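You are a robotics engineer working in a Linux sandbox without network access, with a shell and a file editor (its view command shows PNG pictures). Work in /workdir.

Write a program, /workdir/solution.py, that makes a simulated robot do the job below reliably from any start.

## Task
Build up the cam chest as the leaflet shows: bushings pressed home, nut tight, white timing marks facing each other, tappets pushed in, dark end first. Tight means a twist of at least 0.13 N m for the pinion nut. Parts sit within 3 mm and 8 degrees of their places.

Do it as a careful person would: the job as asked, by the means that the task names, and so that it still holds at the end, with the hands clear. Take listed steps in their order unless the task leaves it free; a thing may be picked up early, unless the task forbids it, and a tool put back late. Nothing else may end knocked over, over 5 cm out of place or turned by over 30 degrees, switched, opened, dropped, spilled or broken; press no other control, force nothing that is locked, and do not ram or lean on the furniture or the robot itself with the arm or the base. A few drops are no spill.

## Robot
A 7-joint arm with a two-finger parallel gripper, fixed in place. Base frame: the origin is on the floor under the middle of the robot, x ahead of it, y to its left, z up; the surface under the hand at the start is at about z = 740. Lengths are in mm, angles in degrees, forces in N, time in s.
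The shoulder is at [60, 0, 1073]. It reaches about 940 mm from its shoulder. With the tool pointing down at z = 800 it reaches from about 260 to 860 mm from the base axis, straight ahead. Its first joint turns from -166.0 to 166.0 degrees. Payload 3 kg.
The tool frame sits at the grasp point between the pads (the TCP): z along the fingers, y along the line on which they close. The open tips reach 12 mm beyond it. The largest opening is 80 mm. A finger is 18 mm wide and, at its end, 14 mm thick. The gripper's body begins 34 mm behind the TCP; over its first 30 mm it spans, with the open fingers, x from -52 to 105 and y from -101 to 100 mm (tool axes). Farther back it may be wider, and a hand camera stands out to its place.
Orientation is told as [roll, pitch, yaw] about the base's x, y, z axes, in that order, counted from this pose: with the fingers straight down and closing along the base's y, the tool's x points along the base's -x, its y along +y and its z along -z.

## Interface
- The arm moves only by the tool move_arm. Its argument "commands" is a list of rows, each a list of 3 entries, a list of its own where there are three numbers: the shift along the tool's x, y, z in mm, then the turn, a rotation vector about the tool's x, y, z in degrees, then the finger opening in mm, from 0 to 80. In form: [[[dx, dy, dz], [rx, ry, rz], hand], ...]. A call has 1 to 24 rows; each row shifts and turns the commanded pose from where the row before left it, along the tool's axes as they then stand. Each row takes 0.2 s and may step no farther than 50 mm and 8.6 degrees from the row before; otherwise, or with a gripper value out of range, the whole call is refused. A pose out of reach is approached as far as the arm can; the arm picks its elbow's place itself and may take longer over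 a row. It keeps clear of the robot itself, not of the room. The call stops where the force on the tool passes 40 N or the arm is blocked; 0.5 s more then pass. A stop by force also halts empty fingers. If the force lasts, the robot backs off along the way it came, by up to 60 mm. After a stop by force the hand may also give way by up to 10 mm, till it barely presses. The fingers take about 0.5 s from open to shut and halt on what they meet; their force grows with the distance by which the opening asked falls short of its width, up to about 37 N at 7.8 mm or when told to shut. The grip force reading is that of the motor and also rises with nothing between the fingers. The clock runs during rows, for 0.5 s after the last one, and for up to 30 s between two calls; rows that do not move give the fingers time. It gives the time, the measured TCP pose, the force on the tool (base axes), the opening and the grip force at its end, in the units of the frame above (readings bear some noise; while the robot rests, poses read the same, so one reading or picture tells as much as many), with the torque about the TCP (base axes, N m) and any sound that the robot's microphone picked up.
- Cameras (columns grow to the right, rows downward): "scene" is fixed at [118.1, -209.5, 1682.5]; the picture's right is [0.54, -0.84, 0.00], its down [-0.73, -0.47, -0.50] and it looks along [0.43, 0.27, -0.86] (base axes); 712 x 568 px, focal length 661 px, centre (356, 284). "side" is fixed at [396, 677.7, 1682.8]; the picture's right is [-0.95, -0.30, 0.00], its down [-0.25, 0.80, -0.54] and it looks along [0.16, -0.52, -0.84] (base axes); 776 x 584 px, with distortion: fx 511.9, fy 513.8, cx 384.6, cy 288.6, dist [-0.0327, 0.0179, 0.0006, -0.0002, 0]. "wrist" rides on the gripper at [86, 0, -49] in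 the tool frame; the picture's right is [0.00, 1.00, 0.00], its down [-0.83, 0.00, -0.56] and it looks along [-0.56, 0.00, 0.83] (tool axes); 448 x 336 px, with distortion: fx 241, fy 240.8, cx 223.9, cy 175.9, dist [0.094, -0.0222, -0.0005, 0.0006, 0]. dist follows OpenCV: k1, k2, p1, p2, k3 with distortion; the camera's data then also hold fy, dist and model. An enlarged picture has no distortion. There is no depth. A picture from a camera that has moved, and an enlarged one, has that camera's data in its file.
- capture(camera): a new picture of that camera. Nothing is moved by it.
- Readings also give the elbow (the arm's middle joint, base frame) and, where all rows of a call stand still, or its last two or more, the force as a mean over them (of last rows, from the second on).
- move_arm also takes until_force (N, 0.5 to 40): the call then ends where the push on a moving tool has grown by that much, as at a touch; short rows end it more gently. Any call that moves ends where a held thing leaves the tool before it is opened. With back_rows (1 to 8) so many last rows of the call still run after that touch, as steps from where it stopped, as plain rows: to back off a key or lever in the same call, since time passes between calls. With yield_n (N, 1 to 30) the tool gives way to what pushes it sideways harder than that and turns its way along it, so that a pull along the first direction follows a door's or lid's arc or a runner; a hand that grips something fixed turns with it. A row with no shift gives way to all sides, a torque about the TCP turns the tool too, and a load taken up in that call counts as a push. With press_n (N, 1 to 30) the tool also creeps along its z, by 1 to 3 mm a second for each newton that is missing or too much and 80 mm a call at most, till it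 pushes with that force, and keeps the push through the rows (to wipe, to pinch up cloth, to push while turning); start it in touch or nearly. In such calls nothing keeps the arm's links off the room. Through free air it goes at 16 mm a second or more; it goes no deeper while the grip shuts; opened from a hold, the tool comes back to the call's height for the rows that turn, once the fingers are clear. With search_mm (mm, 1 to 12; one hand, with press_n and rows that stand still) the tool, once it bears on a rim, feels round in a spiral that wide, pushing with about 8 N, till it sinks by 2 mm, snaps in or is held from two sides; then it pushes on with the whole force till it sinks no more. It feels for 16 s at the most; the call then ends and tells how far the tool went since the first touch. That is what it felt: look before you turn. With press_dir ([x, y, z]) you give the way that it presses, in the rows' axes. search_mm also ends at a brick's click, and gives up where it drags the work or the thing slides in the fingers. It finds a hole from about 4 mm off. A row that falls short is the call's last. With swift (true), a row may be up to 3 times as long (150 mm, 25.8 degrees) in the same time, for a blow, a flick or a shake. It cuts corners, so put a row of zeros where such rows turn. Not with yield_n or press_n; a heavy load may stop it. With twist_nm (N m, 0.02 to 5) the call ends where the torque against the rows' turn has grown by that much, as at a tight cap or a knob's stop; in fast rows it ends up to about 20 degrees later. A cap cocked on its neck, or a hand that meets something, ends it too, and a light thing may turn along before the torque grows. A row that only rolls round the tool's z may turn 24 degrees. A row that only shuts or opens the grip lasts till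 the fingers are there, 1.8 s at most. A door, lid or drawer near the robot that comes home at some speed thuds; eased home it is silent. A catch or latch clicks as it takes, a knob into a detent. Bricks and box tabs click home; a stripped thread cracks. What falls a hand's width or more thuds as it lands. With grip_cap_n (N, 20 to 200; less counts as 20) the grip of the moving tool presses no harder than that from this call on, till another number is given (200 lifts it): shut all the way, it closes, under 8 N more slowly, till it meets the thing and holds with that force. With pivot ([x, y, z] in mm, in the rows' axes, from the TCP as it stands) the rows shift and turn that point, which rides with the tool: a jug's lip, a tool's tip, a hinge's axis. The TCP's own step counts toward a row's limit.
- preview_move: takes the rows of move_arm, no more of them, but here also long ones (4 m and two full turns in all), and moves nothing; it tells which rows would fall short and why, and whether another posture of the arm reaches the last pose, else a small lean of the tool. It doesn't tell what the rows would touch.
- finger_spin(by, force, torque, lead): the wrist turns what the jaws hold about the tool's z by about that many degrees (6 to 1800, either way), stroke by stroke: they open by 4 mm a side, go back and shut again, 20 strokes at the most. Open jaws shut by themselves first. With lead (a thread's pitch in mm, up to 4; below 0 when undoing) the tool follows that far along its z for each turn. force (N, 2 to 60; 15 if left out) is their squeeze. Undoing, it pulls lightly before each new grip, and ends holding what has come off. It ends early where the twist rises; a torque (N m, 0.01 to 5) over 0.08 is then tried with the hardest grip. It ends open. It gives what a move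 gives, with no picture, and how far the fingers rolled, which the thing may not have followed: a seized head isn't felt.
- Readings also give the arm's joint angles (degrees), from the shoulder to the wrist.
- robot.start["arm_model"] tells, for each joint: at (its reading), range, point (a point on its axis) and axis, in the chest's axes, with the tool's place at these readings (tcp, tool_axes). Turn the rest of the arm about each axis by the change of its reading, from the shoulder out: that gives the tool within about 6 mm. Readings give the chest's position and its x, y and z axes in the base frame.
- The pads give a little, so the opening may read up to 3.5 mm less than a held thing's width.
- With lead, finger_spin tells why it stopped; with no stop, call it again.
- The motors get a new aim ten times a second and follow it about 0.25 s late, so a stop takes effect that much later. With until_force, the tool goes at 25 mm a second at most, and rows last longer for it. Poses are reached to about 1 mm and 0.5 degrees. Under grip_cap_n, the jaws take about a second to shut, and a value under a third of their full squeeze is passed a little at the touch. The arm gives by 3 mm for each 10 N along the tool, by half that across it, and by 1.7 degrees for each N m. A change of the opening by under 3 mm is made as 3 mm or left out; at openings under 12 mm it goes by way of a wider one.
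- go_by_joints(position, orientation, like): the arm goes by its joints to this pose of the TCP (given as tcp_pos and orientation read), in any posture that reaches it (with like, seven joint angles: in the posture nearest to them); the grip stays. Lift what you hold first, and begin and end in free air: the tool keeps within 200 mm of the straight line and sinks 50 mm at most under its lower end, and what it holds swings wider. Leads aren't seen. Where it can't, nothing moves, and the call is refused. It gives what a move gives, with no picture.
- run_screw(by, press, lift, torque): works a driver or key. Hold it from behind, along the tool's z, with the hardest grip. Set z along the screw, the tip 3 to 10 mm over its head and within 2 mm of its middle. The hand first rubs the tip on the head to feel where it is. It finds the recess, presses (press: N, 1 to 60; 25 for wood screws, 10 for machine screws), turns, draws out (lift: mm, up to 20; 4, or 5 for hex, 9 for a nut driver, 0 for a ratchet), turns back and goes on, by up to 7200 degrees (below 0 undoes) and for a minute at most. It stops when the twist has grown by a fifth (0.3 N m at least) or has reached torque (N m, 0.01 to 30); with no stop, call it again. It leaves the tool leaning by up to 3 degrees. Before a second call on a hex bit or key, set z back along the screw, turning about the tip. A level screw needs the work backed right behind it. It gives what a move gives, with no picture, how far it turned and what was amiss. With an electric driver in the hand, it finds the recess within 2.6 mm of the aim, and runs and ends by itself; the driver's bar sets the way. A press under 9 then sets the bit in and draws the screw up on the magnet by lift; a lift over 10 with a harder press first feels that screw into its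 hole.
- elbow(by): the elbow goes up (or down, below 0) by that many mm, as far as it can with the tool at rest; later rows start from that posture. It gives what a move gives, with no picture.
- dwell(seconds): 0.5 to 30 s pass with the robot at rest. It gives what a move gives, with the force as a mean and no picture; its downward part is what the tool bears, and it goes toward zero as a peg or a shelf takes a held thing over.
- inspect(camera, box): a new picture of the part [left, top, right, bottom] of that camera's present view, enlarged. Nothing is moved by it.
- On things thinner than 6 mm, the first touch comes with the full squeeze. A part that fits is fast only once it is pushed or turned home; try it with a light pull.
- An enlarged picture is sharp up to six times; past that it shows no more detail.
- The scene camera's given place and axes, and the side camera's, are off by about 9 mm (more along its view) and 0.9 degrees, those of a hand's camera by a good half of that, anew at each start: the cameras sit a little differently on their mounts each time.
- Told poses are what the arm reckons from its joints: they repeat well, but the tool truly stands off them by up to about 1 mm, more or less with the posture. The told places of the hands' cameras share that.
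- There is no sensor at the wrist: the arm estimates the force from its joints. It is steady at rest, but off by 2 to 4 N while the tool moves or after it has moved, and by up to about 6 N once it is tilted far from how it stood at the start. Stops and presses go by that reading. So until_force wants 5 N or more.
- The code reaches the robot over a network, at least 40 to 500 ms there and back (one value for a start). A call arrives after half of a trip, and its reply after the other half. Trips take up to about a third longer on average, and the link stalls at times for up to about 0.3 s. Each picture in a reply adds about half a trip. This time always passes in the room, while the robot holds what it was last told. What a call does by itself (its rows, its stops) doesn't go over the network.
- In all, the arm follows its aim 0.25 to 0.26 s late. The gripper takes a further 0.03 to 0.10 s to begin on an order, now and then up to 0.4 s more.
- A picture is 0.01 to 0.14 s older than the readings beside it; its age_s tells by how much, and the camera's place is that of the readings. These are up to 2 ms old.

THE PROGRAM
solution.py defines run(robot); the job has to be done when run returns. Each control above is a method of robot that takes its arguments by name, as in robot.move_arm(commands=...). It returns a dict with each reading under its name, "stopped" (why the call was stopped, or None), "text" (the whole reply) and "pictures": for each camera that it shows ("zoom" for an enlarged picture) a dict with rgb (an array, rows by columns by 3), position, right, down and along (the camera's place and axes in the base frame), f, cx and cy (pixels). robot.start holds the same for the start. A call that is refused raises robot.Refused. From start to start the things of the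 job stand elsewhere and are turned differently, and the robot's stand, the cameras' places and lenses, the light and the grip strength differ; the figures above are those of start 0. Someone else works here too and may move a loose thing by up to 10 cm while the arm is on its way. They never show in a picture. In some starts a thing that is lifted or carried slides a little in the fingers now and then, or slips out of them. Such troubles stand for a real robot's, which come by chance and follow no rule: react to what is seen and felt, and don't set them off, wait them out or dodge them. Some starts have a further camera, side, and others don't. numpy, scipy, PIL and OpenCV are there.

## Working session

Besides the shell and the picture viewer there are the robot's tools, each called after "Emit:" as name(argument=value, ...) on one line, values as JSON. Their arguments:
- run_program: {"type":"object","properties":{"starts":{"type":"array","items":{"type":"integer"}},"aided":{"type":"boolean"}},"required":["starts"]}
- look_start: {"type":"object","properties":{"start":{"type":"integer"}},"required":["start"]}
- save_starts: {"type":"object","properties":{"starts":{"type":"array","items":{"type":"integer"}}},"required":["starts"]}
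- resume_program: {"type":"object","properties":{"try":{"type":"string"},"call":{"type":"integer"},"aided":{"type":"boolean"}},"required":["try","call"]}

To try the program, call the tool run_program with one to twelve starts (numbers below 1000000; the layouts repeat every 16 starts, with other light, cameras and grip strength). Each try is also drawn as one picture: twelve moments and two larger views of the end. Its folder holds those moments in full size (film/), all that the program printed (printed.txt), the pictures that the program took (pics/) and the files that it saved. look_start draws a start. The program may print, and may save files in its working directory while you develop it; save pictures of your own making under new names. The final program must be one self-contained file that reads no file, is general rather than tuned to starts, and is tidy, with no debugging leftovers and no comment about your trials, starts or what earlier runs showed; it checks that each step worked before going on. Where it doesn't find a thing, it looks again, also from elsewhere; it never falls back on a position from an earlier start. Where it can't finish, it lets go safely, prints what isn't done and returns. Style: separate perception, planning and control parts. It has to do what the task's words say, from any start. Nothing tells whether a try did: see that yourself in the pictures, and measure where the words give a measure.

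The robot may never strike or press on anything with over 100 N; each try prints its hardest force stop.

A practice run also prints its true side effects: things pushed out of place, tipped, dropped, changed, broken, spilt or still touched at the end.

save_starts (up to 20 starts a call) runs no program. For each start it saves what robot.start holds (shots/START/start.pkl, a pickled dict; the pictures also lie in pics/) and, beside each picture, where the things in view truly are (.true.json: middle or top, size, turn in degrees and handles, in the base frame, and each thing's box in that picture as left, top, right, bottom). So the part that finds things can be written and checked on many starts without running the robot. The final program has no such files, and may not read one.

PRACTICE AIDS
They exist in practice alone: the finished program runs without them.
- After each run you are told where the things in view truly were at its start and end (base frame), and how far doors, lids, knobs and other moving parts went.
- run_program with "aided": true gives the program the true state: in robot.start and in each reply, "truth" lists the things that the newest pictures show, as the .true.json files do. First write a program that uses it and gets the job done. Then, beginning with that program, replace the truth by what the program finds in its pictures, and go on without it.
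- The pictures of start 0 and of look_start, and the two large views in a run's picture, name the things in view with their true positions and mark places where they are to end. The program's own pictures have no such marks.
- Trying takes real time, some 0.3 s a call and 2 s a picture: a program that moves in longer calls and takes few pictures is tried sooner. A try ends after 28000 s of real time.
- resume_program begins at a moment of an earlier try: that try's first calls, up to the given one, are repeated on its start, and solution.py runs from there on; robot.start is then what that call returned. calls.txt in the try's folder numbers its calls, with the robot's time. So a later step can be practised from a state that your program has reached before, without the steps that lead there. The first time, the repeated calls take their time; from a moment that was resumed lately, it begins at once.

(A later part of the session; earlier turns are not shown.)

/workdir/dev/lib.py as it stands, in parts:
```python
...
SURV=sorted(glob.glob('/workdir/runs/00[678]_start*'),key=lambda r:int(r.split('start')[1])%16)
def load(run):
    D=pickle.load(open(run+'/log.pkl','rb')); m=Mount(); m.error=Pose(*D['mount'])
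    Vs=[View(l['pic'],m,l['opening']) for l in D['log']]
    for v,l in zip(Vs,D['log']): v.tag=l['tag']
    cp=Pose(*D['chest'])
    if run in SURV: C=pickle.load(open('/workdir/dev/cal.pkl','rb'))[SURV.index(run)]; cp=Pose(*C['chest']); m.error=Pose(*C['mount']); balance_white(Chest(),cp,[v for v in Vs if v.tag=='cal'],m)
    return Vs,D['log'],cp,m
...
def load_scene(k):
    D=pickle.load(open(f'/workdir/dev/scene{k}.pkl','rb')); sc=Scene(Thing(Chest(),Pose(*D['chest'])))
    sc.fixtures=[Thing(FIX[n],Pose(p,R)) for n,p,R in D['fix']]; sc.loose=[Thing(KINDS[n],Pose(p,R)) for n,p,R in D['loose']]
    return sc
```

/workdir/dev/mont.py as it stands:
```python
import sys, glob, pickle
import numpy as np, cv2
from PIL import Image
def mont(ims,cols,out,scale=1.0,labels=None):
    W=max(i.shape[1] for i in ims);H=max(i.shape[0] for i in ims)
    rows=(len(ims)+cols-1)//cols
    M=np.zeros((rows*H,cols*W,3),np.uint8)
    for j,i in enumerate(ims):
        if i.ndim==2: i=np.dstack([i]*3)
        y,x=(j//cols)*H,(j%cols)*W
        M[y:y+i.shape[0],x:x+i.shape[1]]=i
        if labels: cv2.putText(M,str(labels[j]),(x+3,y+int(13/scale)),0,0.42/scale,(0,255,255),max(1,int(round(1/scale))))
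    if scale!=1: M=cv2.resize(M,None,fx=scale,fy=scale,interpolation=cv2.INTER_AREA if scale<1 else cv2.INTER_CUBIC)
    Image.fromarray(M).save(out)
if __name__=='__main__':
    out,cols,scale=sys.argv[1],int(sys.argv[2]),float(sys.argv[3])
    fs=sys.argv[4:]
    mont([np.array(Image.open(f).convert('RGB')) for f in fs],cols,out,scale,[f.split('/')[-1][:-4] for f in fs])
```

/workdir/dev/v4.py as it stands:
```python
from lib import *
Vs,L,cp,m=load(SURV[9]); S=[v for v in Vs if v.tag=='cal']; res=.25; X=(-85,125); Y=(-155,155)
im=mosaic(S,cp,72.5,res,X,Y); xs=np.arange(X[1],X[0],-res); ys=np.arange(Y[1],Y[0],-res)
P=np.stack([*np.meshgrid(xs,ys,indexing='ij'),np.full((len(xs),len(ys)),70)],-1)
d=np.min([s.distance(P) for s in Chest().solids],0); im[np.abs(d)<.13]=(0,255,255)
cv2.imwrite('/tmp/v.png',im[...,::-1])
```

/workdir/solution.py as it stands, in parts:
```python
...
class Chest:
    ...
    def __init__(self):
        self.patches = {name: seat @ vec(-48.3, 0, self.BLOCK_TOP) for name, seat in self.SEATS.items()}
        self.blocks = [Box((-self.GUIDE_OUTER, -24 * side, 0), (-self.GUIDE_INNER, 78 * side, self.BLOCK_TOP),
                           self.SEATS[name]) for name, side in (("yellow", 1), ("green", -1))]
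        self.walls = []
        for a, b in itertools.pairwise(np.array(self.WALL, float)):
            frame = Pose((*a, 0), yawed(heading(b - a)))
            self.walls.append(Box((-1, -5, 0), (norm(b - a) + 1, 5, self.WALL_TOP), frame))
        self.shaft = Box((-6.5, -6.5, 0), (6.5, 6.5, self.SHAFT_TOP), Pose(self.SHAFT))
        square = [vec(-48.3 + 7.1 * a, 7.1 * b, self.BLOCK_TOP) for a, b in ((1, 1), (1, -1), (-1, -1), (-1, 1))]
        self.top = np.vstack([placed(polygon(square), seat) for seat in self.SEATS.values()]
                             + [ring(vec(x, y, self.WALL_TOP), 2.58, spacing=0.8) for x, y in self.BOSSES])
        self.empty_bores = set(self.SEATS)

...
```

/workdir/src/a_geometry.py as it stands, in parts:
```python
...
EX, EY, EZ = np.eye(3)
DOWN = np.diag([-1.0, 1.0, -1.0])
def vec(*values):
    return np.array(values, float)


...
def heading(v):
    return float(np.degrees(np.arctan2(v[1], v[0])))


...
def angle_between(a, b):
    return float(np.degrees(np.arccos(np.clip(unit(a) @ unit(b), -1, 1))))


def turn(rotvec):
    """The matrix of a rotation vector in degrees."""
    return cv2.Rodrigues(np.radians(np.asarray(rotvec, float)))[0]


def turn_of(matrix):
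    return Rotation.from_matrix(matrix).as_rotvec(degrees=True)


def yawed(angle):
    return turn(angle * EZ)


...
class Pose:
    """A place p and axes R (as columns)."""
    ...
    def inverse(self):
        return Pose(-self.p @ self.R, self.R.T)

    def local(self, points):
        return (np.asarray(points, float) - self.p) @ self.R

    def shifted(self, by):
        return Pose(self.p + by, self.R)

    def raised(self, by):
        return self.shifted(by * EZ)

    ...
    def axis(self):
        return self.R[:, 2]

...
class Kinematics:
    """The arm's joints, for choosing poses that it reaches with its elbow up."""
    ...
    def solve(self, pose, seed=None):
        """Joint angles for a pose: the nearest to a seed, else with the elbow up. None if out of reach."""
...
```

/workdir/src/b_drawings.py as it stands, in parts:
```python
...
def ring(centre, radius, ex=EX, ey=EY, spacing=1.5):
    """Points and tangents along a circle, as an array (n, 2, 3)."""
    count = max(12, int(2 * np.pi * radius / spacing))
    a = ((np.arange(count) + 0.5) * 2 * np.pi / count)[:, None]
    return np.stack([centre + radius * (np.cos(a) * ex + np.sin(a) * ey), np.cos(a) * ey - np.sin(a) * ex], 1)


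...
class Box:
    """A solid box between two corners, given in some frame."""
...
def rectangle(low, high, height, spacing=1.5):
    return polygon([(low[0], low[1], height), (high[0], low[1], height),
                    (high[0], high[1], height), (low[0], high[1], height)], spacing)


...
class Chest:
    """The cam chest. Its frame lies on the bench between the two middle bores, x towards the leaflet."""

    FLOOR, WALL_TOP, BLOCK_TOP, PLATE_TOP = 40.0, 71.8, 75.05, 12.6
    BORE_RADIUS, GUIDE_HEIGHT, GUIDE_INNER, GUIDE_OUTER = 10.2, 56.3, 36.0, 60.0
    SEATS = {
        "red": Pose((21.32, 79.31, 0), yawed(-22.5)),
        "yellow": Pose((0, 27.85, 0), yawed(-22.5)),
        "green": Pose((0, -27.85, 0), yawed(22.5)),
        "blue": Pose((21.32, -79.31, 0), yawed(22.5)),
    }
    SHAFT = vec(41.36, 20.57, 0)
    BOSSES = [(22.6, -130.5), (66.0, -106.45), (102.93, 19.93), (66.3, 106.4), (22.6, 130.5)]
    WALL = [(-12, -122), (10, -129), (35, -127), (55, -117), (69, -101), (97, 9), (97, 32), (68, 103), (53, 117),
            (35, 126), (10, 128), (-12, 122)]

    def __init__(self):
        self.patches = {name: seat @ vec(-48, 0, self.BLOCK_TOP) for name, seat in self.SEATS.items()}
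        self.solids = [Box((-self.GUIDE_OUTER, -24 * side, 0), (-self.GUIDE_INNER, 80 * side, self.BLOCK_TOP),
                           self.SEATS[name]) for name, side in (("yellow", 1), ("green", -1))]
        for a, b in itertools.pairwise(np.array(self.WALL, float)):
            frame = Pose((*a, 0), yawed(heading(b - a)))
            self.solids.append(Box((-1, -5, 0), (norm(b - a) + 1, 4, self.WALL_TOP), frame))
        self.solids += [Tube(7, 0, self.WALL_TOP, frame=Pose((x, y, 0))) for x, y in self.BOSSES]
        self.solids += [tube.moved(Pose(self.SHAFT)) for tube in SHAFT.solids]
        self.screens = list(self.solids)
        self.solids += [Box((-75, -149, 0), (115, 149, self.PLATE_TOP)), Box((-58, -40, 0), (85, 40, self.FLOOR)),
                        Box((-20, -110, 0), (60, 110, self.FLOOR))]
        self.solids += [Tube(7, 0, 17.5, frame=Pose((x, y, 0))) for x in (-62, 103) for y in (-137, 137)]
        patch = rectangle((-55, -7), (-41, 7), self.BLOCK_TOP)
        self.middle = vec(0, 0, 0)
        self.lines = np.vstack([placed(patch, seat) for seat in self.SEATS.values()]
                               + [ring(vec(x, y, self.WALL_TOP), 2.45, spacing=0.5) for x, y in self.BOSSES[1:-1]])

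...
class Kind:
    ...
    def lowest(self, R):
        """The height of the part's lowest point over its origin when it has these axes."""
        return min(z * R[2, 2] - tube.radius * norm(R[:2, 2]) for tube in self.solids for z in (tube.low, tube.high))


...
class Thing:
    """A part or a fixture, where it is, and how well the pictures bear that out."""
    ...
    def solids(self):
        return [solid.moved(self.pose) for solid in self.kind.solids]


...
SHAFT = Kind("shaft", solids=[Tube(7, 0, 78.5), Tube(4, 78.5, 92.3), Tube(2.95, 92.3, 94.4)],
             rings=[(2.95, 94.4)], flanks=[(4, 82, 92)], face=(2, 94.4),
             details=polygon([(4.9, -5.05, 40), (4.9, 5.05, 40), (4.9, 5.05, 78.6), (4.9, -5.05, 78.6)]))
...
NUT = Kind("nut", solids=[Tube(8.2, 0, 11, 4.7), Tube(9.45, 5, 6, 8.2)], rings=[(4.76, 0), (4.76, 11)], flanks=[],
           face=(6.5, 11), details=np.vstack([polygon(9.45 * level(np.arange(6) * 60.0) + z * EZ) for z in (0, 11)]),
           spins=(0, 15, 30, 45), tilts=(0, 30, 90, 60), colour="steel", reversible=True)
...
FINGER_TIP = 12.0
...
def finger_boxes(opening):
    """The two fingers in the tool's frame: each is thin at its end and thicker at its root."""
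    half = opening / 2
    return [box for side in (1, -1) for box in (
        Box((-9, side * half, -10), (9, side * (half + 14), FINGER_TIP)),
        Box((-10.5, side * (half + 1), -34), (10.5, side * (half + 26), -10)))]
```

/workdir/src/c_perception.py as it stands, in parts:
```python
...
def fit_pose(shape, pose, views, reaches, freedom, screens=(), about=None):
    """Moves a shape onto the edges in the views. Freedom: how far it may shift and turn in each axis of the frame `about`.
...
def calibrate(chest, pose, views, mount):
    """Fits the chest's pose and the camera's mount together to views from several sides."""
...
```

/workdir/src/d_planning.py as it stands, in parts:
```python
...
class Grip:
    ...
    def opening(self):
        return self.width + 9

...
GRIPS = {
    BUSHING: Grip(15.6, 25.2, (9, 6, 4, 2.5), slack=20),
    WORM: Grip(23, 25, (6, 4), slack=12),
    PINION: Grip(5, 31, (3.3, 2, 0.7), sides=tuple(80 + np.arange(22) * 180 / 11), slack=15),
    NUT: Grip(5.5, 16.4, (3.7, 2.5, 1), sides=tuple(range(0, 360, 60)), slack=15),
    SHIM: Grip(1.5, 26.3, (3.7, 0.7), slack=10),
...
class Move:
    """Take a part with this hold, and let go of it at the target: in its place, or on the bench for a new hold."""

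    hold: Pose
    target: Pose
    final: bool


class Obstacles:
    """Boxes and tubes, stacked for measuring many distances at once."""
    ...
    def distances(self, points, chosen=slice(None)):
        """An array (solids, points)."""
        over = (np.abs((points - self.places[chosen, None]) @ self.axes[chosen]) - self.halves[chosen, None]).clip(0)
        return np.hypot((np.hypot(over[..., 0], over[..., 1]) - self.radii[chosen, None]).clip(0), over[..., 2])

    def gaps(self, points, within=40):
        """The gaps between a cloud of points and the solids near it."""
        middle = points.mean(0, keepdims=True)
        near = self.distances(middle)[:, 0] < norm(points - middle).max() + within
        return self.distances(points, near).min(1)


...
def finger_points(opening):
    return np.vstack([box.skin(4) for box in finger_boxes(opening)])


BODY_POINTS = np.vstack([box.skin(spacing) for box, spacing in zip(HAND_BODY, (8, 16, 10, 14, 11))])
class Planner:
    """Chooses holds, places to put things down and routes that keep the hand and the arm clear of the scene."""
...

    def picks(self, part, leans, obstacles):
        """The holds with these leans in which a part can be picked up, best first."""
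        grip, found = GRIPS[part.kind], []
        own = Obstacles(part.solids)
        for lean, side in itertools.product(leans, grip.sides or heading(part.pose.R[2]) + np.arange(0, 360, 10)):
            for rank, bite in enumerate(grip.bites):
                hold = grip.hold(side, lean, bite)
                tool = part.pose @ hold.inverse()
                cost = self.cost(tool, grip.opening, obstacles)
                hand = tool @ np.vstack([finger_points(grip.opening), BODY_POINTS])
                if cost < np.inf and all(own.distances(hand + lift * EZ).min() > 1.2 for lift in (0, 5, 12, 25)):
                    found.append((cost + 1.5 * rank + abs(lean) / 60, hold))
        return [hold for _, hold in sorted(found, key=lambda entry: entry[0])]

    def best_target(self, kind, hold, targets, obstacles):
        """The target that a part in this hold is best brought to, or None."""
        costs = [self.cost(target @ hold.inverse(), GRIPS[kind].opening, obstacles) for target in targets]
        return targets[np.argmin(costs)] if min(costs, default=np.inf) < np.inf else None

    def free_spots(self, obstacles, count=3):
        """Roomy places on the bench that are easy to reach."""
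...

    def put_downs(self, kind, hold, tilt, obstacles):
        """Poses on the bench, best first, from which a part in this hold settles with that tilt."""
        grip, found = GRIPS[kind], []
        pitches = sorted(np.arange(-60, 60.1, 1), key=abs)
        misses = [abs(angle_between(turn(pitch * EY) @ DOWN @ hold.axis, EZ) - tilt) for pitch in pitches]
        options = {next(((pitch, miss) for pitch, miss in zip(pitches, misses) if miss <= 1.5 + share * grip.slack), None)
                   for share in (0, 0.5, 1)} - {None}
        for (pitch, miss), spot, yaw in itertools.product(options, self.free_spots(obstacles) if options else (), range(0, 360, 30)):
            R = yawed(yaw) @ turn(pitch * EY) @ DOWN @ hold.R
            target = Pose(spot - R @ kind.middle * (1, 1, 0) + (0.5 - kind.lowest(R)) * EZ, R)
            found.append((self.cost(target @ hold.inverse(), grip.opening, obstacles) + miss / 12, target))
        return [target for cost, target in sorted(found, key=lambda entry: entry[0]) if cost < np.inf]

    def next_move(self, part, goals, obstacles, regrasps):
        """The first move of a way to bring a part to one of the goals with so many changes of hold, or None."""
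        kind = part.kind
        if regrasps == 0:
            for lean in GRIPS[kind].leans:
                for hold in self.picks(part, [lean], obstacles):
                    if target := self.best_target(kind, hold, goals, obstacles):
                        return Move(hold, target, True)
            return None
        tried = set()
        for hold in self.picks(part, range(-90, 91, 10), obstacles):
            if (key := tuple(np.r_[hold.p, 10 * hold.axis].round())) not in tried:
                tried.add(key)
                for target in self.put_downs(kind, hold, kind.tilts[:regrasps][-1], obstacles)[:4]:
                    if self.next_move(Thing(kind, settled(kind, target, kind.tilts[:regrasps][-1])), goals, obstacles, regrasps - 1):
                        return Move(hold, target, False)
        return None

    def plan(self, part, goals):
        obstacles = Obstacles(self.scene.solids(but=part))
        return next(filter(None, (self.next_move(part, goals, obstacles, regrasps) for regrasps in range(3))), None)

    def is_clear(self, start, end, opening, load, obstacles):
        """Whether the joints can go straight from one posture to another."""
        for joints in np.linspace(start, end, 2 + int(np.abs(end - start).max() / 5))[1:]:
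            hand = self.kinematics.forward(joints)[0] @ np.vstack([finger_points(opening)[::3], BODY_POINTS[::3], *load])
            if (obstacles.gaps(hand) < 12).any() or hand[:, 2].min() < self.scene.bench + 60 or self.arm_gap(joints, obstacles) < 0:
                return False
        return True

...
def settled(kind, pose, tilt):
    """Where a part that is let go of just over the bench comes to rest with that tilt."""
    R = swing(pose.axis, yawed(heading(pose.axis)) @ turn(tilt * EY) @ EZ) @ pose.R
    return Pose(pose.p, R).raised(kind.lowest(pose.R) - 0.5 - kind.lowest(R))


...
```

View /tmp/v.png

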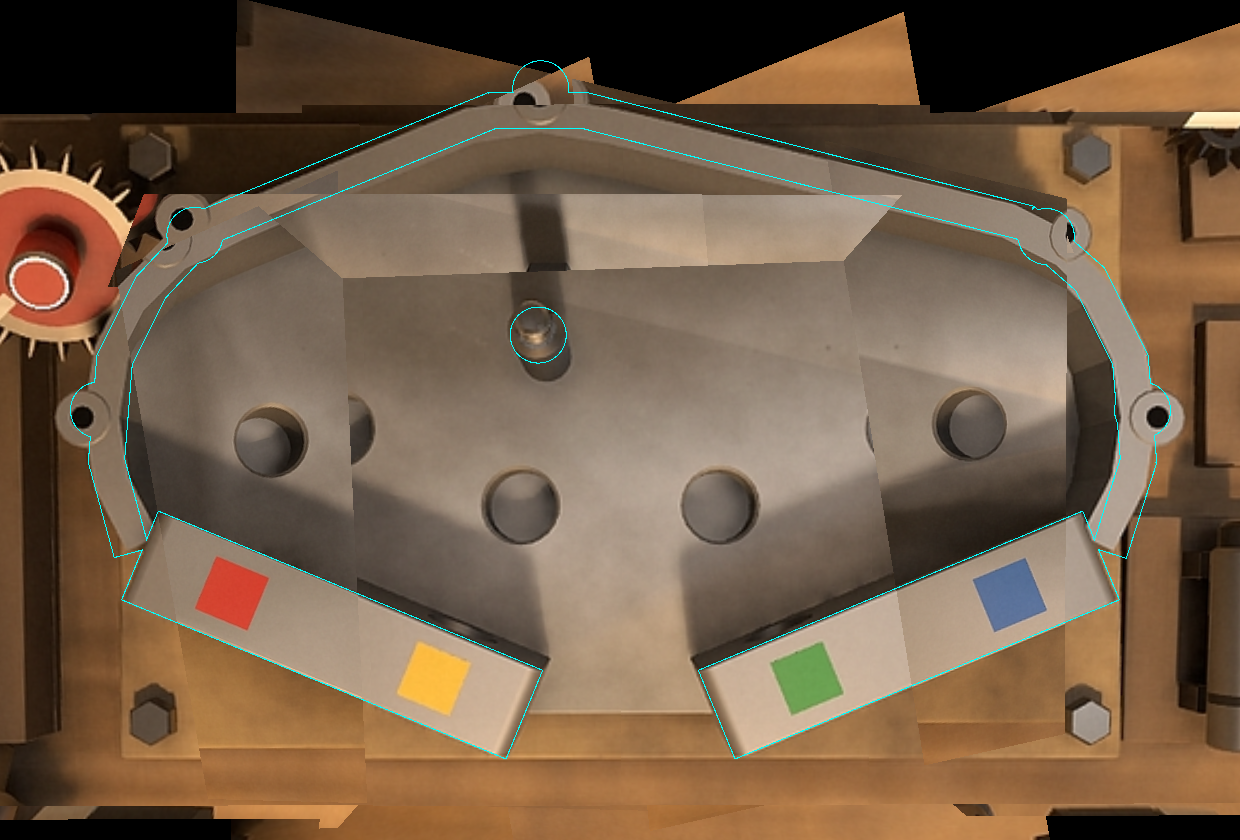

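```bash
cd /workdir/dev; cat > t19.py <<'E'
from lib import *
class Sh:
    def __init__(s,l): s.lines=l; s.middle=vec(0,0,0)
    def edges(s,e): return s.lines
def scan(sh,cp,xy,zs,S,fr=(3,3,3,0,0,0)):
    best=max((fit_pose(sh,cp@Pose((*xy,z)),S,(1.5,1,.7,.4,.4),fr) for z in zs),key=lambda r:r[1]); return '(%.1f %.1f %.1f|%.2f)'%(*cp.local(best[0].p),best[1])
for k in range(16):
    Vs,L,cp,m=load(SURV[k]); S=[v for v in Vs if v.tag=='cal']
    sh=Sh(ring(vec(0,0,0),2.45,spacing=.5))
    print(k,*[scan(sh,cp,xy,range(64,86,4),S) for xy in Chest.BOSSES[:3]],'bore',scan(Sh(ring(vec(0,0,0),10.8)),cp,(0,-27.85),range(34,47,4),S),'shaft',scan(Sh(ring(vec(0,0,0),2.95,spacing=.5)),cp,Chest.SHAFT[:2],range(86,104,4),S),flush=True)
E
OMP_NUM_THREADS=1 timeout 500 python3 t19.py
```

```text
0 (22.5 -131.7 78.1|0.24) (66.1 -106.3 72.0|0.17) (103.2 20.5 66.7|0.93) bore (0.0 -27.7 39.9|0.62) shaft (41.3 20.5 94.4|0.69)
1 (20.9 -129.7 72.0|0.18) (66.0 -106.4 72.2|0.19) (103.3 20.4 66.6|0.70) bore (0.1 -27.7 40.2|0.60) shaft (41.3 20.6 94.4|0.69)
2 (22.2 -131.3 79.5|0.24) (66.0 -106.8 71.7|0.20) (103.2 20.5 66.5|0.83) bore (0.1 -27.8 40.0|0.71) shaft (41.3 20.5 94.4|0.73)
3 (21.8 -130.6 79.8|0.20) (66.0 -106.3 72.0|0.19) (103.2 20.4 66.6|0.83) bore (0.1 -27.8 40.1|0.67) shaft (41.3 20.5 94.4|0.75)
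4 (22.4 -130.1 81.3|0.23) (65.9 -106.4 71.7|0.21) (103.4 20.6 66.7|0.89) bore (0.0 -27.6 40.1|0.63) shaft (41.4 20.5 94.6|0.71)
5 (22.7 -130.2 76.0|0.11) (66.0 -106.5 71.8|0.20) (103.4 20.5 66.6|0.96) bore (0.0 -27.7 40.2|0.47) shaft (41.4 20.5 94.6|0.61)
6 (21.4 -129.9 71.7|0.17) (67.1 -106.0 75.0|0.18) (103.3 20.5 66.2|0.85) bore (-0.1 -27.8 40.1|0.66) shaft (41.4 20.5 94.3|0.67)
7 (22.9 -129.7 76.5|0.13) (65.8 -106.8 71.6|0.19) (103.3 20.6 66.5|0.88) bore (0.1 -27.7 40.0|0.60) shaft (41.3 20.6 94.4|0.74)
8 (21.0 -129.9 71.9|0.22) (66.5 -107.1 83.6|0.25) (102.9 21.0 67.5|0.96) bore (-0.2 -27.8 37.3|0.47) shaft (41.4 20.6 94.4|0.62)
9 (22.9 -129.2 73.7|0.16) (66.9 -105.8 75.0|0.20) (103.3 20.5 66.6|0.72) bore (-0.1 -27.7 40.1|0.70) shaft (41.2 20.4 94.5|0.66)
10 (23.0 -129.6 75.8|0.13) (66.6 -107.3 82.5|0.25) (103.4 20.6 66.6|0.88) bore (0.1 -27.7 40.1|0.64) shaft (41.3 20.6 94.5|0.71)
11 (22.1 -130.8 79.8|0.18) (66.7 -106.0 75.5|0.18) (103.4 20.4 66.4|0.75) bore (0.1 -27.7 40.0|0.69) shaft (41.4 20.5 94.4|0.78)
12 (22.5 -128.7 74.5|0.16) (66.5 -107.3 82.3|0.22) (103.2 20.6 66.4|0.87) bore (0.0 -27.7 40.0|0.60) shaft (41.3 20.6 94.3|0.71)
13 (22.2 -130.3 81.0|0.17) (66.3 -106.6 84.0|0.18) (103.3 20.7 66.3|0.86) bore (-0.3 -27.7 37.3|0.49) shaft (41.4 20.6 94.3|0.63)
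14 (22.3 -130.7 79.6|0.16) (66.9 -107.3 81.0|0.23) (103.4 20.5 66.5|0.89) bore (0.1 -27.6 39.9|0.65) shaft (41.3 20.5 94.5|0.69)
15 (22.9 -131.5 79.4|0.22) (66.3 -106.6 71.6|0.16) (103.6 20.5 66.3|0.90) bore (0.1 -27.8 40.1|0.60) shaft (41.5 20.5 94.4|0.73)
```

```bash
cd /workdir/dev; cat > t19.py <<'E'
from lib import *
class Sh:
    def __init__(s,l): s.lines=l; s.middle=vec(0,0,0)
    def edges(s,e): return s.lines
def scan(sh,cp,P,S,fr=(3,3,3,0,0,0),d=(0,)):
    best=max((fit_pose(sh,cp@P.shifted(vec(a,b,0)),S,(1.5,1,.7,.4,.4),fr) for a in d for b in d),key=lambda r:r[1]); return [*cp.local(best[0].p),best[1]]
R=[]
for k in range(0,16,2):
    Vs,L,cp,m=load(SURV[k]); S=[v for v in Vs if v.tag=='cal']
    sh=Sh(ring(vec(0,0,0),2.45,spacing=.5))
    R.append([scan(sh,cp,Pose((*xy,66.5)),S,d=(-3,0,3)) for xy in [(21,-138),(69,-112),(103.3,20.5),(70,112),(21,138)]]+[scan(Sh(rectangle((-7,-7),(7,7),0)),cp,s@Pose((-48,0,75.05)),S) for s in Chest.SEATS.values()])
print(np.c_[np.median(R,0),np.std(R,0)]); print(np.array(list(Chest().patches.values())))
E
OMP_NUM_THREADS=1 timeout 500 python3 t19.py; cat t10.py
```

```text
[[  21.32 -137.2    66.54    0.87    0.04    0.13    0.1     0.06]
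 [  68.26 -113.34   66.51    0.76    0.06    0.1     0.16    0.06]
 [ 103.35   20.54   66.57    0.88    0.09    0.06    0.13    0.04]
 [  68.23  113.36   66.49    0.78    0.04    0.06    0.13    0.05]
 [  21.33  137.18   66.54    0.88    0.04    0.12    0.14    0.03]
 [ -23.03   97.66   75.05    0.85    0.03    0.03    0.07    0.03]
 [ -44.35   46.21   75.12    0.8     0.03    0.04    0.06    0.03]
 [ -44.35  -46.21   75.02    0.85    0.03    0.04    0.09    0.03]
 [ -23.03  -97.68   75.04    0.85    0.04    0.05    0.09    0.04]]
[[-23.03  97.68  75.05]
 [-44.35  46.22  75.05]
 [-44.35 -46.22  75.05]
 [-23.03 -97.68  75.05]]
from t8 import *
BA=pickle.load(open('ba.pkl','rb')); ch=Chest(); A=[]
class Oc:
    def __init__(s,e): s.e=e
    def edges(s,eye): return unhidden(s.e,eye,ch.screens,1.5)
def fitring(c,r,vs,cp,ex=EX,ey=EY,cls=Sh,rs=(1,.7,.5,.3,.3,.2)):
    c=np.array(c,float)
    for reach in rs:
        sh=cls(ring(c,r,ex,ey,spacing=.6)); P,D,g,w=map(np.concatenate,zip(*(v.misfit(sh,cp,reach) for v in vs)))
        M=np.c_[D@cp.R,(unit(P-cp@c)*D).sum(1)]; x=np.linalg.solve(M.T*w@M+1e-3*np.eye(4),M.T*w@g); c+=x[:3]; r+=x[3]
    return [*c,r]
for k in (1,3,5,7,9,11,12,13,15):
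    Vs,L,cp,m=load(SURV[k]); m.error=Pose(*BA[k]['mount']); cp=Pose((580,round(cp.p[1],-1),740)); vs=[v for v in Vs if v.tag in('survey','cal')]; B=[]
    def near(c): return [v for v in vs if v.sees(cp@np.array(c,float),10)]
    o=np.mean([fit_pose(Sh(placed(rectangle((-55,-7),(-41,7),75.05),s)),cp,near(ch.patches[n]),(1,.7,.5,.3,.3),(3,3,3,0,0,0))[0].p for n,s in ch.SEATS.items()],0); cp=Pose(o)
    for x,y in [(23.2,-130.8),(65.9,-107.1),(102.95,20),(66.3,106.2),(21.5,130.6)]:
        c=vec(x,y,71.8); q,_=fit_pose(Sh(np.vstack([ring(c,2.45,spacing=.4),ring(c,7)])),cp,near(c),(1.5,1,1,1,.7,.5,.3,.3),(3,3,3,0,0,0)); B.append(fitring(cp.local(q@c),2.45,near(c),cp))
    B.append(fitring(B[-1][:3],7,near(c),cp))
    for s in ch.SEATS.values(): B+=[fitring(s.p+39.8*EZ,11.2,[v for v in near(s.p+38*EZ) if v.tag=='cal'],cp,cls=Oc,rs=(.3,.2,.2,.2))]
    B+=[fitring(s.p+38.3*EZ,10.1,[v for v in near(s.p+38*EZ) if v.tag=='cal'],cp,cls=Oc,rs=(.3,.2,.2,.2))]
    A.append(B)
    if 0: v=vs[2]; ims=[cv2.resize(v.rgb,None,fx=1.6,fy=1.6,interpolation=cv2.INTER_CUBIC) for v in (vs[4],vs[9])]; mont(ims,2,'../pics/t.png')
A=np.array(A); print(np.c_[np.median(A,0),A.std(0)])
```

```bash
cd /workdir; python3 - <<'E'
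s=open('src/b_drawings.py').read()
s=s.replace("40.0, 71.8, 75.05, 12.6","40.0, 66.5, 75.05, 12.6")
s=s.replace("BOSSES = [(22.6, -130.5), (66.0, -106.45), (102.93, 19.93), (66.3, 106.4), (22.6, 130.5)]","BOSSES = [(21.32, -137.2), (68.25, -113.35), (103.35, 20.55), (68.25, 113.35), (21.32, 137.2)]")
s=s.replace("""WALL = [(-12, -122), (10, -129), (35, -127), (55, -117), (69, -101), (97, 9), (97, 32), (68, 103), (53, 117),
            (35, 126), (10, 128), (-12, 122)]""","""WALL = [(-12, -123), (10, -133), (36, -131), (57, -120), (72, -98), (99, 9), (98, 35), (69, 106), (55, 122),
            (35, 132), (10, 133), (-12, 123)]""")
s=s.replace("for x, y in self.BOSSES[1:-1]])","for x, y in self.BOSSES])")
s=s.replace('''        Box((-9, side * half, -10), (9, side * (half + 14), FINGER_TIP)),
        Box((-10.5, side * (half + 1), -34), (10.5, side * (half + 26), -10)))]''','''        Box((-9, side * half, -7), (9, side * (half + 14.5), FINGER_TIP)),
        Box((-10, side * half, -14), (10, side * (half + 19.5), -7)),
        Box((-10.5, side * (half + 5), -34), (10.5, side * (half + 26), -14)))]''')
open('src/b_drawings.py','w').write(s)
E
cd dev; cat > t20.py <<'E'
from lib import *
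BA=pickle.load(open('ba.pkl','rb')); ch=Chest(); out={}
for k in range(16):
    Vs,L,cp,m=load(SURV[k]); S=[v for v in Vs if v.tag=='cal']; ba=Pose(*BA[k]['mount'])
    p,s=calibrate(ch,cp,S,m); d=ba.inverse()@m.error; a=(p.p,round(s,2),d.p,turn_of(d.R))
    p,s=calibrate(ch,p,[v for v in Vs if v.tag in('cal','survey')],m); d=ba.inverse()@m.error
    print(k,*a,'|',p.p,round(s,2),d.p,turn_of(d.R)); out[k]=dict(chest=(p.p,p.R),mount=(m.error.p,m.error.R))
pickle.dump(out,open('cal.pkl','wb'))
E
OMP_NUM_THREADS=1 timeout 500 python3 t20.py; sed -i 's/cp,72.5/cp,66.5/; s/len(ys)),70)/len(ys)),60)/' v4.py; timeout 100 python3 v4.py
```

```text
0 [580.17  69.49 739.38] 0.87 [0.11 0.02 0.02] [ 0.03 -0.04 -0.07] | [580.23  69.51 739.59] 0.86 [ 0.1   0.13 -0.15] [ 0.02 -0.03 -0.03]
1 [580.09  19.85 740.15] 0.82 [-0.57 -0.04  0.06] [-0.    0.13 -0.3 ] | [580.08  19.89 739.96] 0.82 [-0.   -0.46  0.33] [-0.09  0.    0.03]
2 [579.99  69.45 739.98] 0.83 [-0.11  0.05  0.15] [ 0.01  0.04 -0.12] | [580.01  69.56 740.11] 0.84 [ 0.19  0.11 -0.06] [ 0.   -0.03  0.01]
3 [580.08  19.07 739.85] 0.86 [-0.43 -0.19  0.06] [-0.02  0.11 -0.25] | [580.08  19.14 739.88] 0.85 [ 0.25 -0.3   0.11] [-0.06 -0.05  0.01]
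4 [ 389.9  -431.3   739.36] 0.85 [ 0.88 -0.03  0.03] [-0.   -0.19  0.39] | [ 389.81 -431.37  739.47] 0.84 [-0.02  0.15 -0.14] [0.03 0.01 0.02]
5 [ 580.51 -129.93  739.66] 0.83 [ 0.06 -0.25  0.33] [-0.02 -0.03 -0.05] | [ 580.51 -129.85  739.95] 0.83 [-0.06  0.02 -0.09] [ 0.    0.01 -0.  ]
6 [ 352.86 -466.15  739.77] 0.83 [ 0.2  -0.22  0.17] [-0.05 -0.05  0.01] | [ 352.9  -466.07  739.79] 0.85 [ 0.03 -0.27  0.12] [-0.06 -0.01  0.02]
7 [579.91  69.79 739.91] 0.84 [ 0.48 -0.26  0.49] [-0.04 -0.1   0.17] | [579.96  69.75 740.31] 0.83 [ 0.19  0.15 -0.08] [ 0.01 -0.04  0.02]
8 [579.84 -29.77 739.71] 0.82 [-0.25 -0.02 -0.03] [-0.01  0.07 -0.08] | [579.79 -29.75 739.56] 0.82 [ 0.04 -0.22  0.08] [-0.04 -0.   -0.01]
9 [ 580.04 -129.61  739.56] 0.83 [ 0.43 -0.35  0.24] [-0.02 -0.1   0.22] | [ 580.16 -129.58  740.07] 0.84 [-0.02  0.17 -0.22] [0.03 0.01 0.01]
10 [580.44 -29.11 739.21] 0.84 [-0.03 -0.38  0.35] [-0.05 -0.   -0.06] | [580.46 -29.1  739.6 ] 0.85 [ 0.1  -0.02 -0.08] [-0.01 -0.03 -0.01]
11 [580.07  20.02 739.8 ] 0.85 [0.05 0.05 0.02] [ 0.03 -0.01 -0.03] | [580.04  20.03 739.88] 0.85 [ 0.09 -0.04 -0.04] [-0.   -0.01  0.03]
12 [579.65 -80.24 740.05] 0.86 [ 0.21 -0.1  -0.11] [-0.03 -0.04 -0.01] | [579.62 -80.32 739.89] 0.86 [ 0.09 -0.26  0.12] [-0.04 -0.02 -0.01]
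13 [579.67 -30.51 739.8 ] 0.81 [0.01 0.06 0.1 ] [0.02 0.   0.08] | [579.69 -30.57 739.91] 0.8 [-0.08  0.13 -0.1 ] [0.02 0.02 0.03]
14 [580.63  71.03 739.73] 0.84 [-0.26  0.04  0.04] [-0.    0.06 -0.27] | [580.64  71.05 739.84] 0.82 [-0.01  0.24 -0.11] [ 0.03 -0.   -0.02]
15 [580.27 -29.75 740.28] 0.87 [ 0.54 -0.05  0.08] [-0.03 -0.11  0.19] | [580.15 -29.79 740.14] 0.85 [ 0.1  -0.16  0.15] [-0.03 -0.02  0.03]
```

View /tmp/v.png

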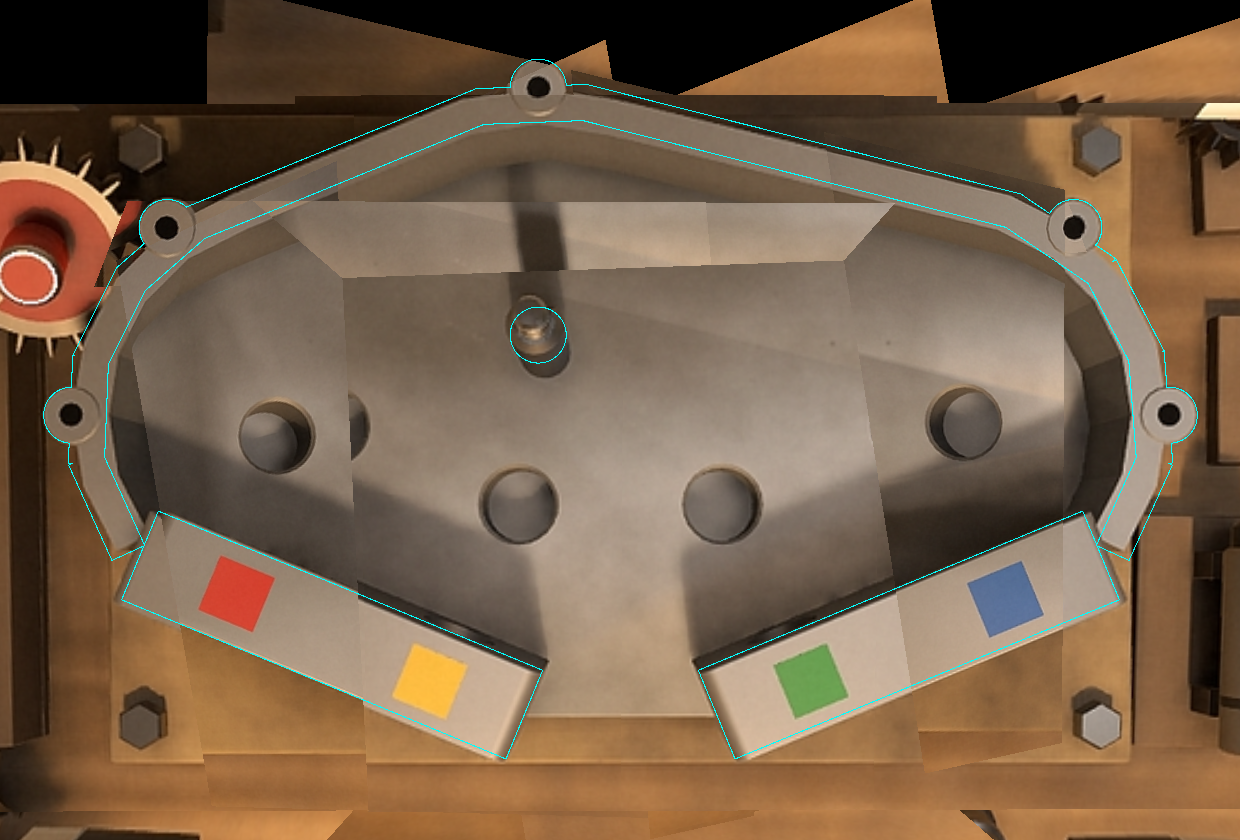

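```bash
cd /workdir; python3 - <<'E'
s=open('src/d_planning.py').read()
i=s.index("    def picks("); j=s.index("    def best_target(")
s=s[:i]+'''    def picks(self, part, leans, obstacles, every_side=False):
        """The costs and holds with these leans in which a part can be picked up, best first."""
        grip, found = GRIPS[part.kind], []
        own, hand = Obstacles(part.solids), np.vstack([finger_points(grip.opening), BODY_POINTS])
        for lean, (rank, bite) in itertools.product(leans, enumerate(grip.bites)):
            sides = []
            for side in grip.sides or heading(part.pose.R[2]) + np.arange(0, 360, 10):
                hold = grip.hold(side, lean, bite)
                tool = part.pose @ hold.inverse()
                cost = self.cost(tool, grip.opening, obstacles)
                if cost < np.inf and all(own.distances(tool.raised(lift) @ hand).min() > 1.2 for lift in (0, 5, 12, 25)):
                    sides.append((cost + 1.5 * rank + abs(lean) / 60, hold))
            found += sides if every_side else cheapest(sides)[:1]
        return cheapest(found)

'''+s[j:]
i=s.index("    def put_downs("); j=s.index("    def is_clear(")
s=s[:i]+'''    def put_downs(self, kind, hold, tilt, obstacles):
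        """The costs and poses on the bench, best first, from which a part in this hold settles with that tilt."""
        grip, found = GRIPS[kind], []
        pitches = sorted(range(-60, 61), key=abs)
        misses = [abs(angle_between(turn(pitch * EY) @ DOWN @ hold.axis, EZ) - tilt) for pitch in pitches]
        options = {next(((pitch, miss) for pitch, miss in zip(pitches, misses) if miss <= 0.6 + share * grip.slack), None)
                   for share in (0, 0.5, 1)} - {None}
        for (pitch, miss), spot, yaw in itertools.product(options, self.free_spots(obstacles) if options else (), range(0, 360, 30)):
            R = yawed(yaw) @ turn(pitch * EY) @ DOWN @ hold.R
            target = Pose(spot - R @ kind.middle * (1, 1, 0) + (0.5 - kind.lowest(R)) * EZ, R)
            found.append((self.cost(target @ hold.inverse(), grip.opening, obstacles) + miss / 12, target))
        return cheapest(found)

    def fitting(self, part, goals, obstacles):
        """A move that takes a part straight to one of the goals, or None."""
        for lean in GRIPS[part.kind].leans:
            for _, hold in self.picks(part, [lean], obstacles, every_side=len(goals) < 3):
                if target := self.best_target(part.kind, hold, goals, obstacles):
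                    return Move(hold, target)
        return None

    def shifts(self, part, tilt, obstacles):
        """Moves, best first, that leave a part on a free spot with that tilt."""
        options = ([(cost + more, Move(hold, target, tilt)) for more, target in self.put_downs(part.kind, hold, tilt, obstacles)]
                   for cost, hold in self.picks(part, range(-90, 91, 5), obstacles))
        return [move for _, move in cheapest(sum(itertools.islice(filter(None, options), 5), []))]

    def plan(self, part, goals):
        """The next move on a part's way to one of the goals, or None."""
        kind, obstacles = part.kind, Obstacles(self.scene.solids(but=part))

        def standing_up(thing):
            return next(iter(self.shifts(thing, kind.tilts[0], obstacles)), None)

        def laying_down(thing):
            for move in self.shifts(thing, kind.tilts[:2][-1], obstacles)[:8]:
                laid = Thing(kind, settled(kind, move.target, move.tilt))
                if self.fitting(laid, goals, obstacles) or standing_up(laid):
                    return move
            return None

        topples = GRIPS[kind].slack == 0 and part.pose.axis[2] < 0.9
        first, second = (laying_down, standing_up) if topples else (standing_up, laying_down)
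        return self.fitting(part, goals, obstacles) or first(part) or second(part)

'''+s[j:]
s=s.replace('''    """Take a part with this hold, and let go of it at the target: in its place, or on the bench for a new hold."""

    hold: Pose
    target: Pose
    final: bool
''','''    """Take a part with this hold, and let go of it at the target: in its place, or on the bench to rest with some tilt."""

    hold: Pose
    target: Pose
    tilt: float = None

    @property
    def final(self):
        return self.tilt is None


def cheapest(options):
    """The possible ones of some (cost, option) pairs, cheapest first."""
    return sorted((option for option in options if option[0] < np.inf), key=lambda option: option[0])
''')
s=s.replace("return self.width + 9","return self.width + 8")
open('src/d_planning.py','w').write(s)
E
cd dev; cat > t18.py <<'E'
from lib import *
K=Kinematics(pickle.load(open('/workdir/shots/1/start.pkl','rb')))
sc=load_scene(12); P=Planner(K,sc); cp=sc.chest.pose
part=[p for p in sc.loose if p.kind is NUT][0]; print(cp.local(part.pose.p),part.pose.axis); ob=Obstacles(sc.solids(part)); g=GRIPS[NUT]
for side in g.sides:
    T=part.pose@g.hold(side,0,3.7).inverse(); q=K.solve(T); print(side,(T@finger_points(g.opening))[:,2].min()-sc.bench,ob.gaps(T@finger_points(g.opening)).min(),ob.gaps(T@BODY_POINTS).min(),q,P.cost(T,g.opening,ob))
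print([(f.kind.name,cp.local(f.pose.p).round()) for f in sc.fixtures+sc.loose])
E
OMP_NUM_THREADS=1 timeout 100 python3 t18.py
```

```text
[-126.87 -153.48   -0.61] [-0.03 -0.01  1.  ]
0 0.7541050260547308 0.0 0.0 [-32.86  26.06   2.06 143.34   3.48   9.45 -64.39] inf
60 0.26332832862601663 2.1818338002567597 4.425766304449221 [ -32.86   26.06    2.06  143.34    3.48    9.45 -124.4 ] inf
120 0.3224542320747332 0.0 0.0 [ -32.86   26.07    2.06  143.33    3.48    9.46 -184.4 ] inf
180 0.7541050260547308 0.0 0.0 [-32.86  26.07   2.06 143.32   3.48   9.46 115.6 ] inf
240 0.26332832862601663 2.1818338002567597 0.6960331592570448 [-32.85  26.07   2.06 143.32   3.48   9.46  55.61] inf
300 0.3224542320747332 0.0 0.0 [-32.85  26.07   2.06 143.33   3.47   9.46  -4.39] inf
[('leaflet', array([196., -49.,   0.])), ('tappet tray', array([ -62., -245.,    0.])), ('shim tray', array([  23., -266.,   -0.])), ('gear tray', array([ -0., 250.,  -0.])), ('bushing tray', array([ 15., 380.,  -0.])), ('worm tray', array([  99., -275.,   -0.])), ('tappet', array([ -28., -314.,   27.])), ('tappet', array([ -29., -268.,   27.])), ('tappet', array([ -29., -222.,   27.])), ('tappet', array([ -29., -176.,   27.])), ('shim', array([  26., -334.,   16.])), ('shim', array([  24., -288.,   16.])), ('shim', array([  22., -243.,   16.])), ('shim', array([  19., -197.,   16.])), ('yellow cam gear', array([-149.,  360.,    0.])), ('red cam gear', array([-96., 156.,   0.])), ('green cam gear', array([138., 288.,  -0.])), ('blue cam gear', array([-125.,  -89.,    0.])), ('bushing', array([-165.,  466.,    0.])), ('bushing', array([112., 200.,  -0.])), ('bushing', array([133., 474.,  -1.])), ('bushing', array([-120.,  247.,    0.])), ('worm', array([-116.,   70.,    0.])), ('nut', array([-127., -153.,   -1.])),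 ('pinion', array([-162., -271.,    0.]))]
```

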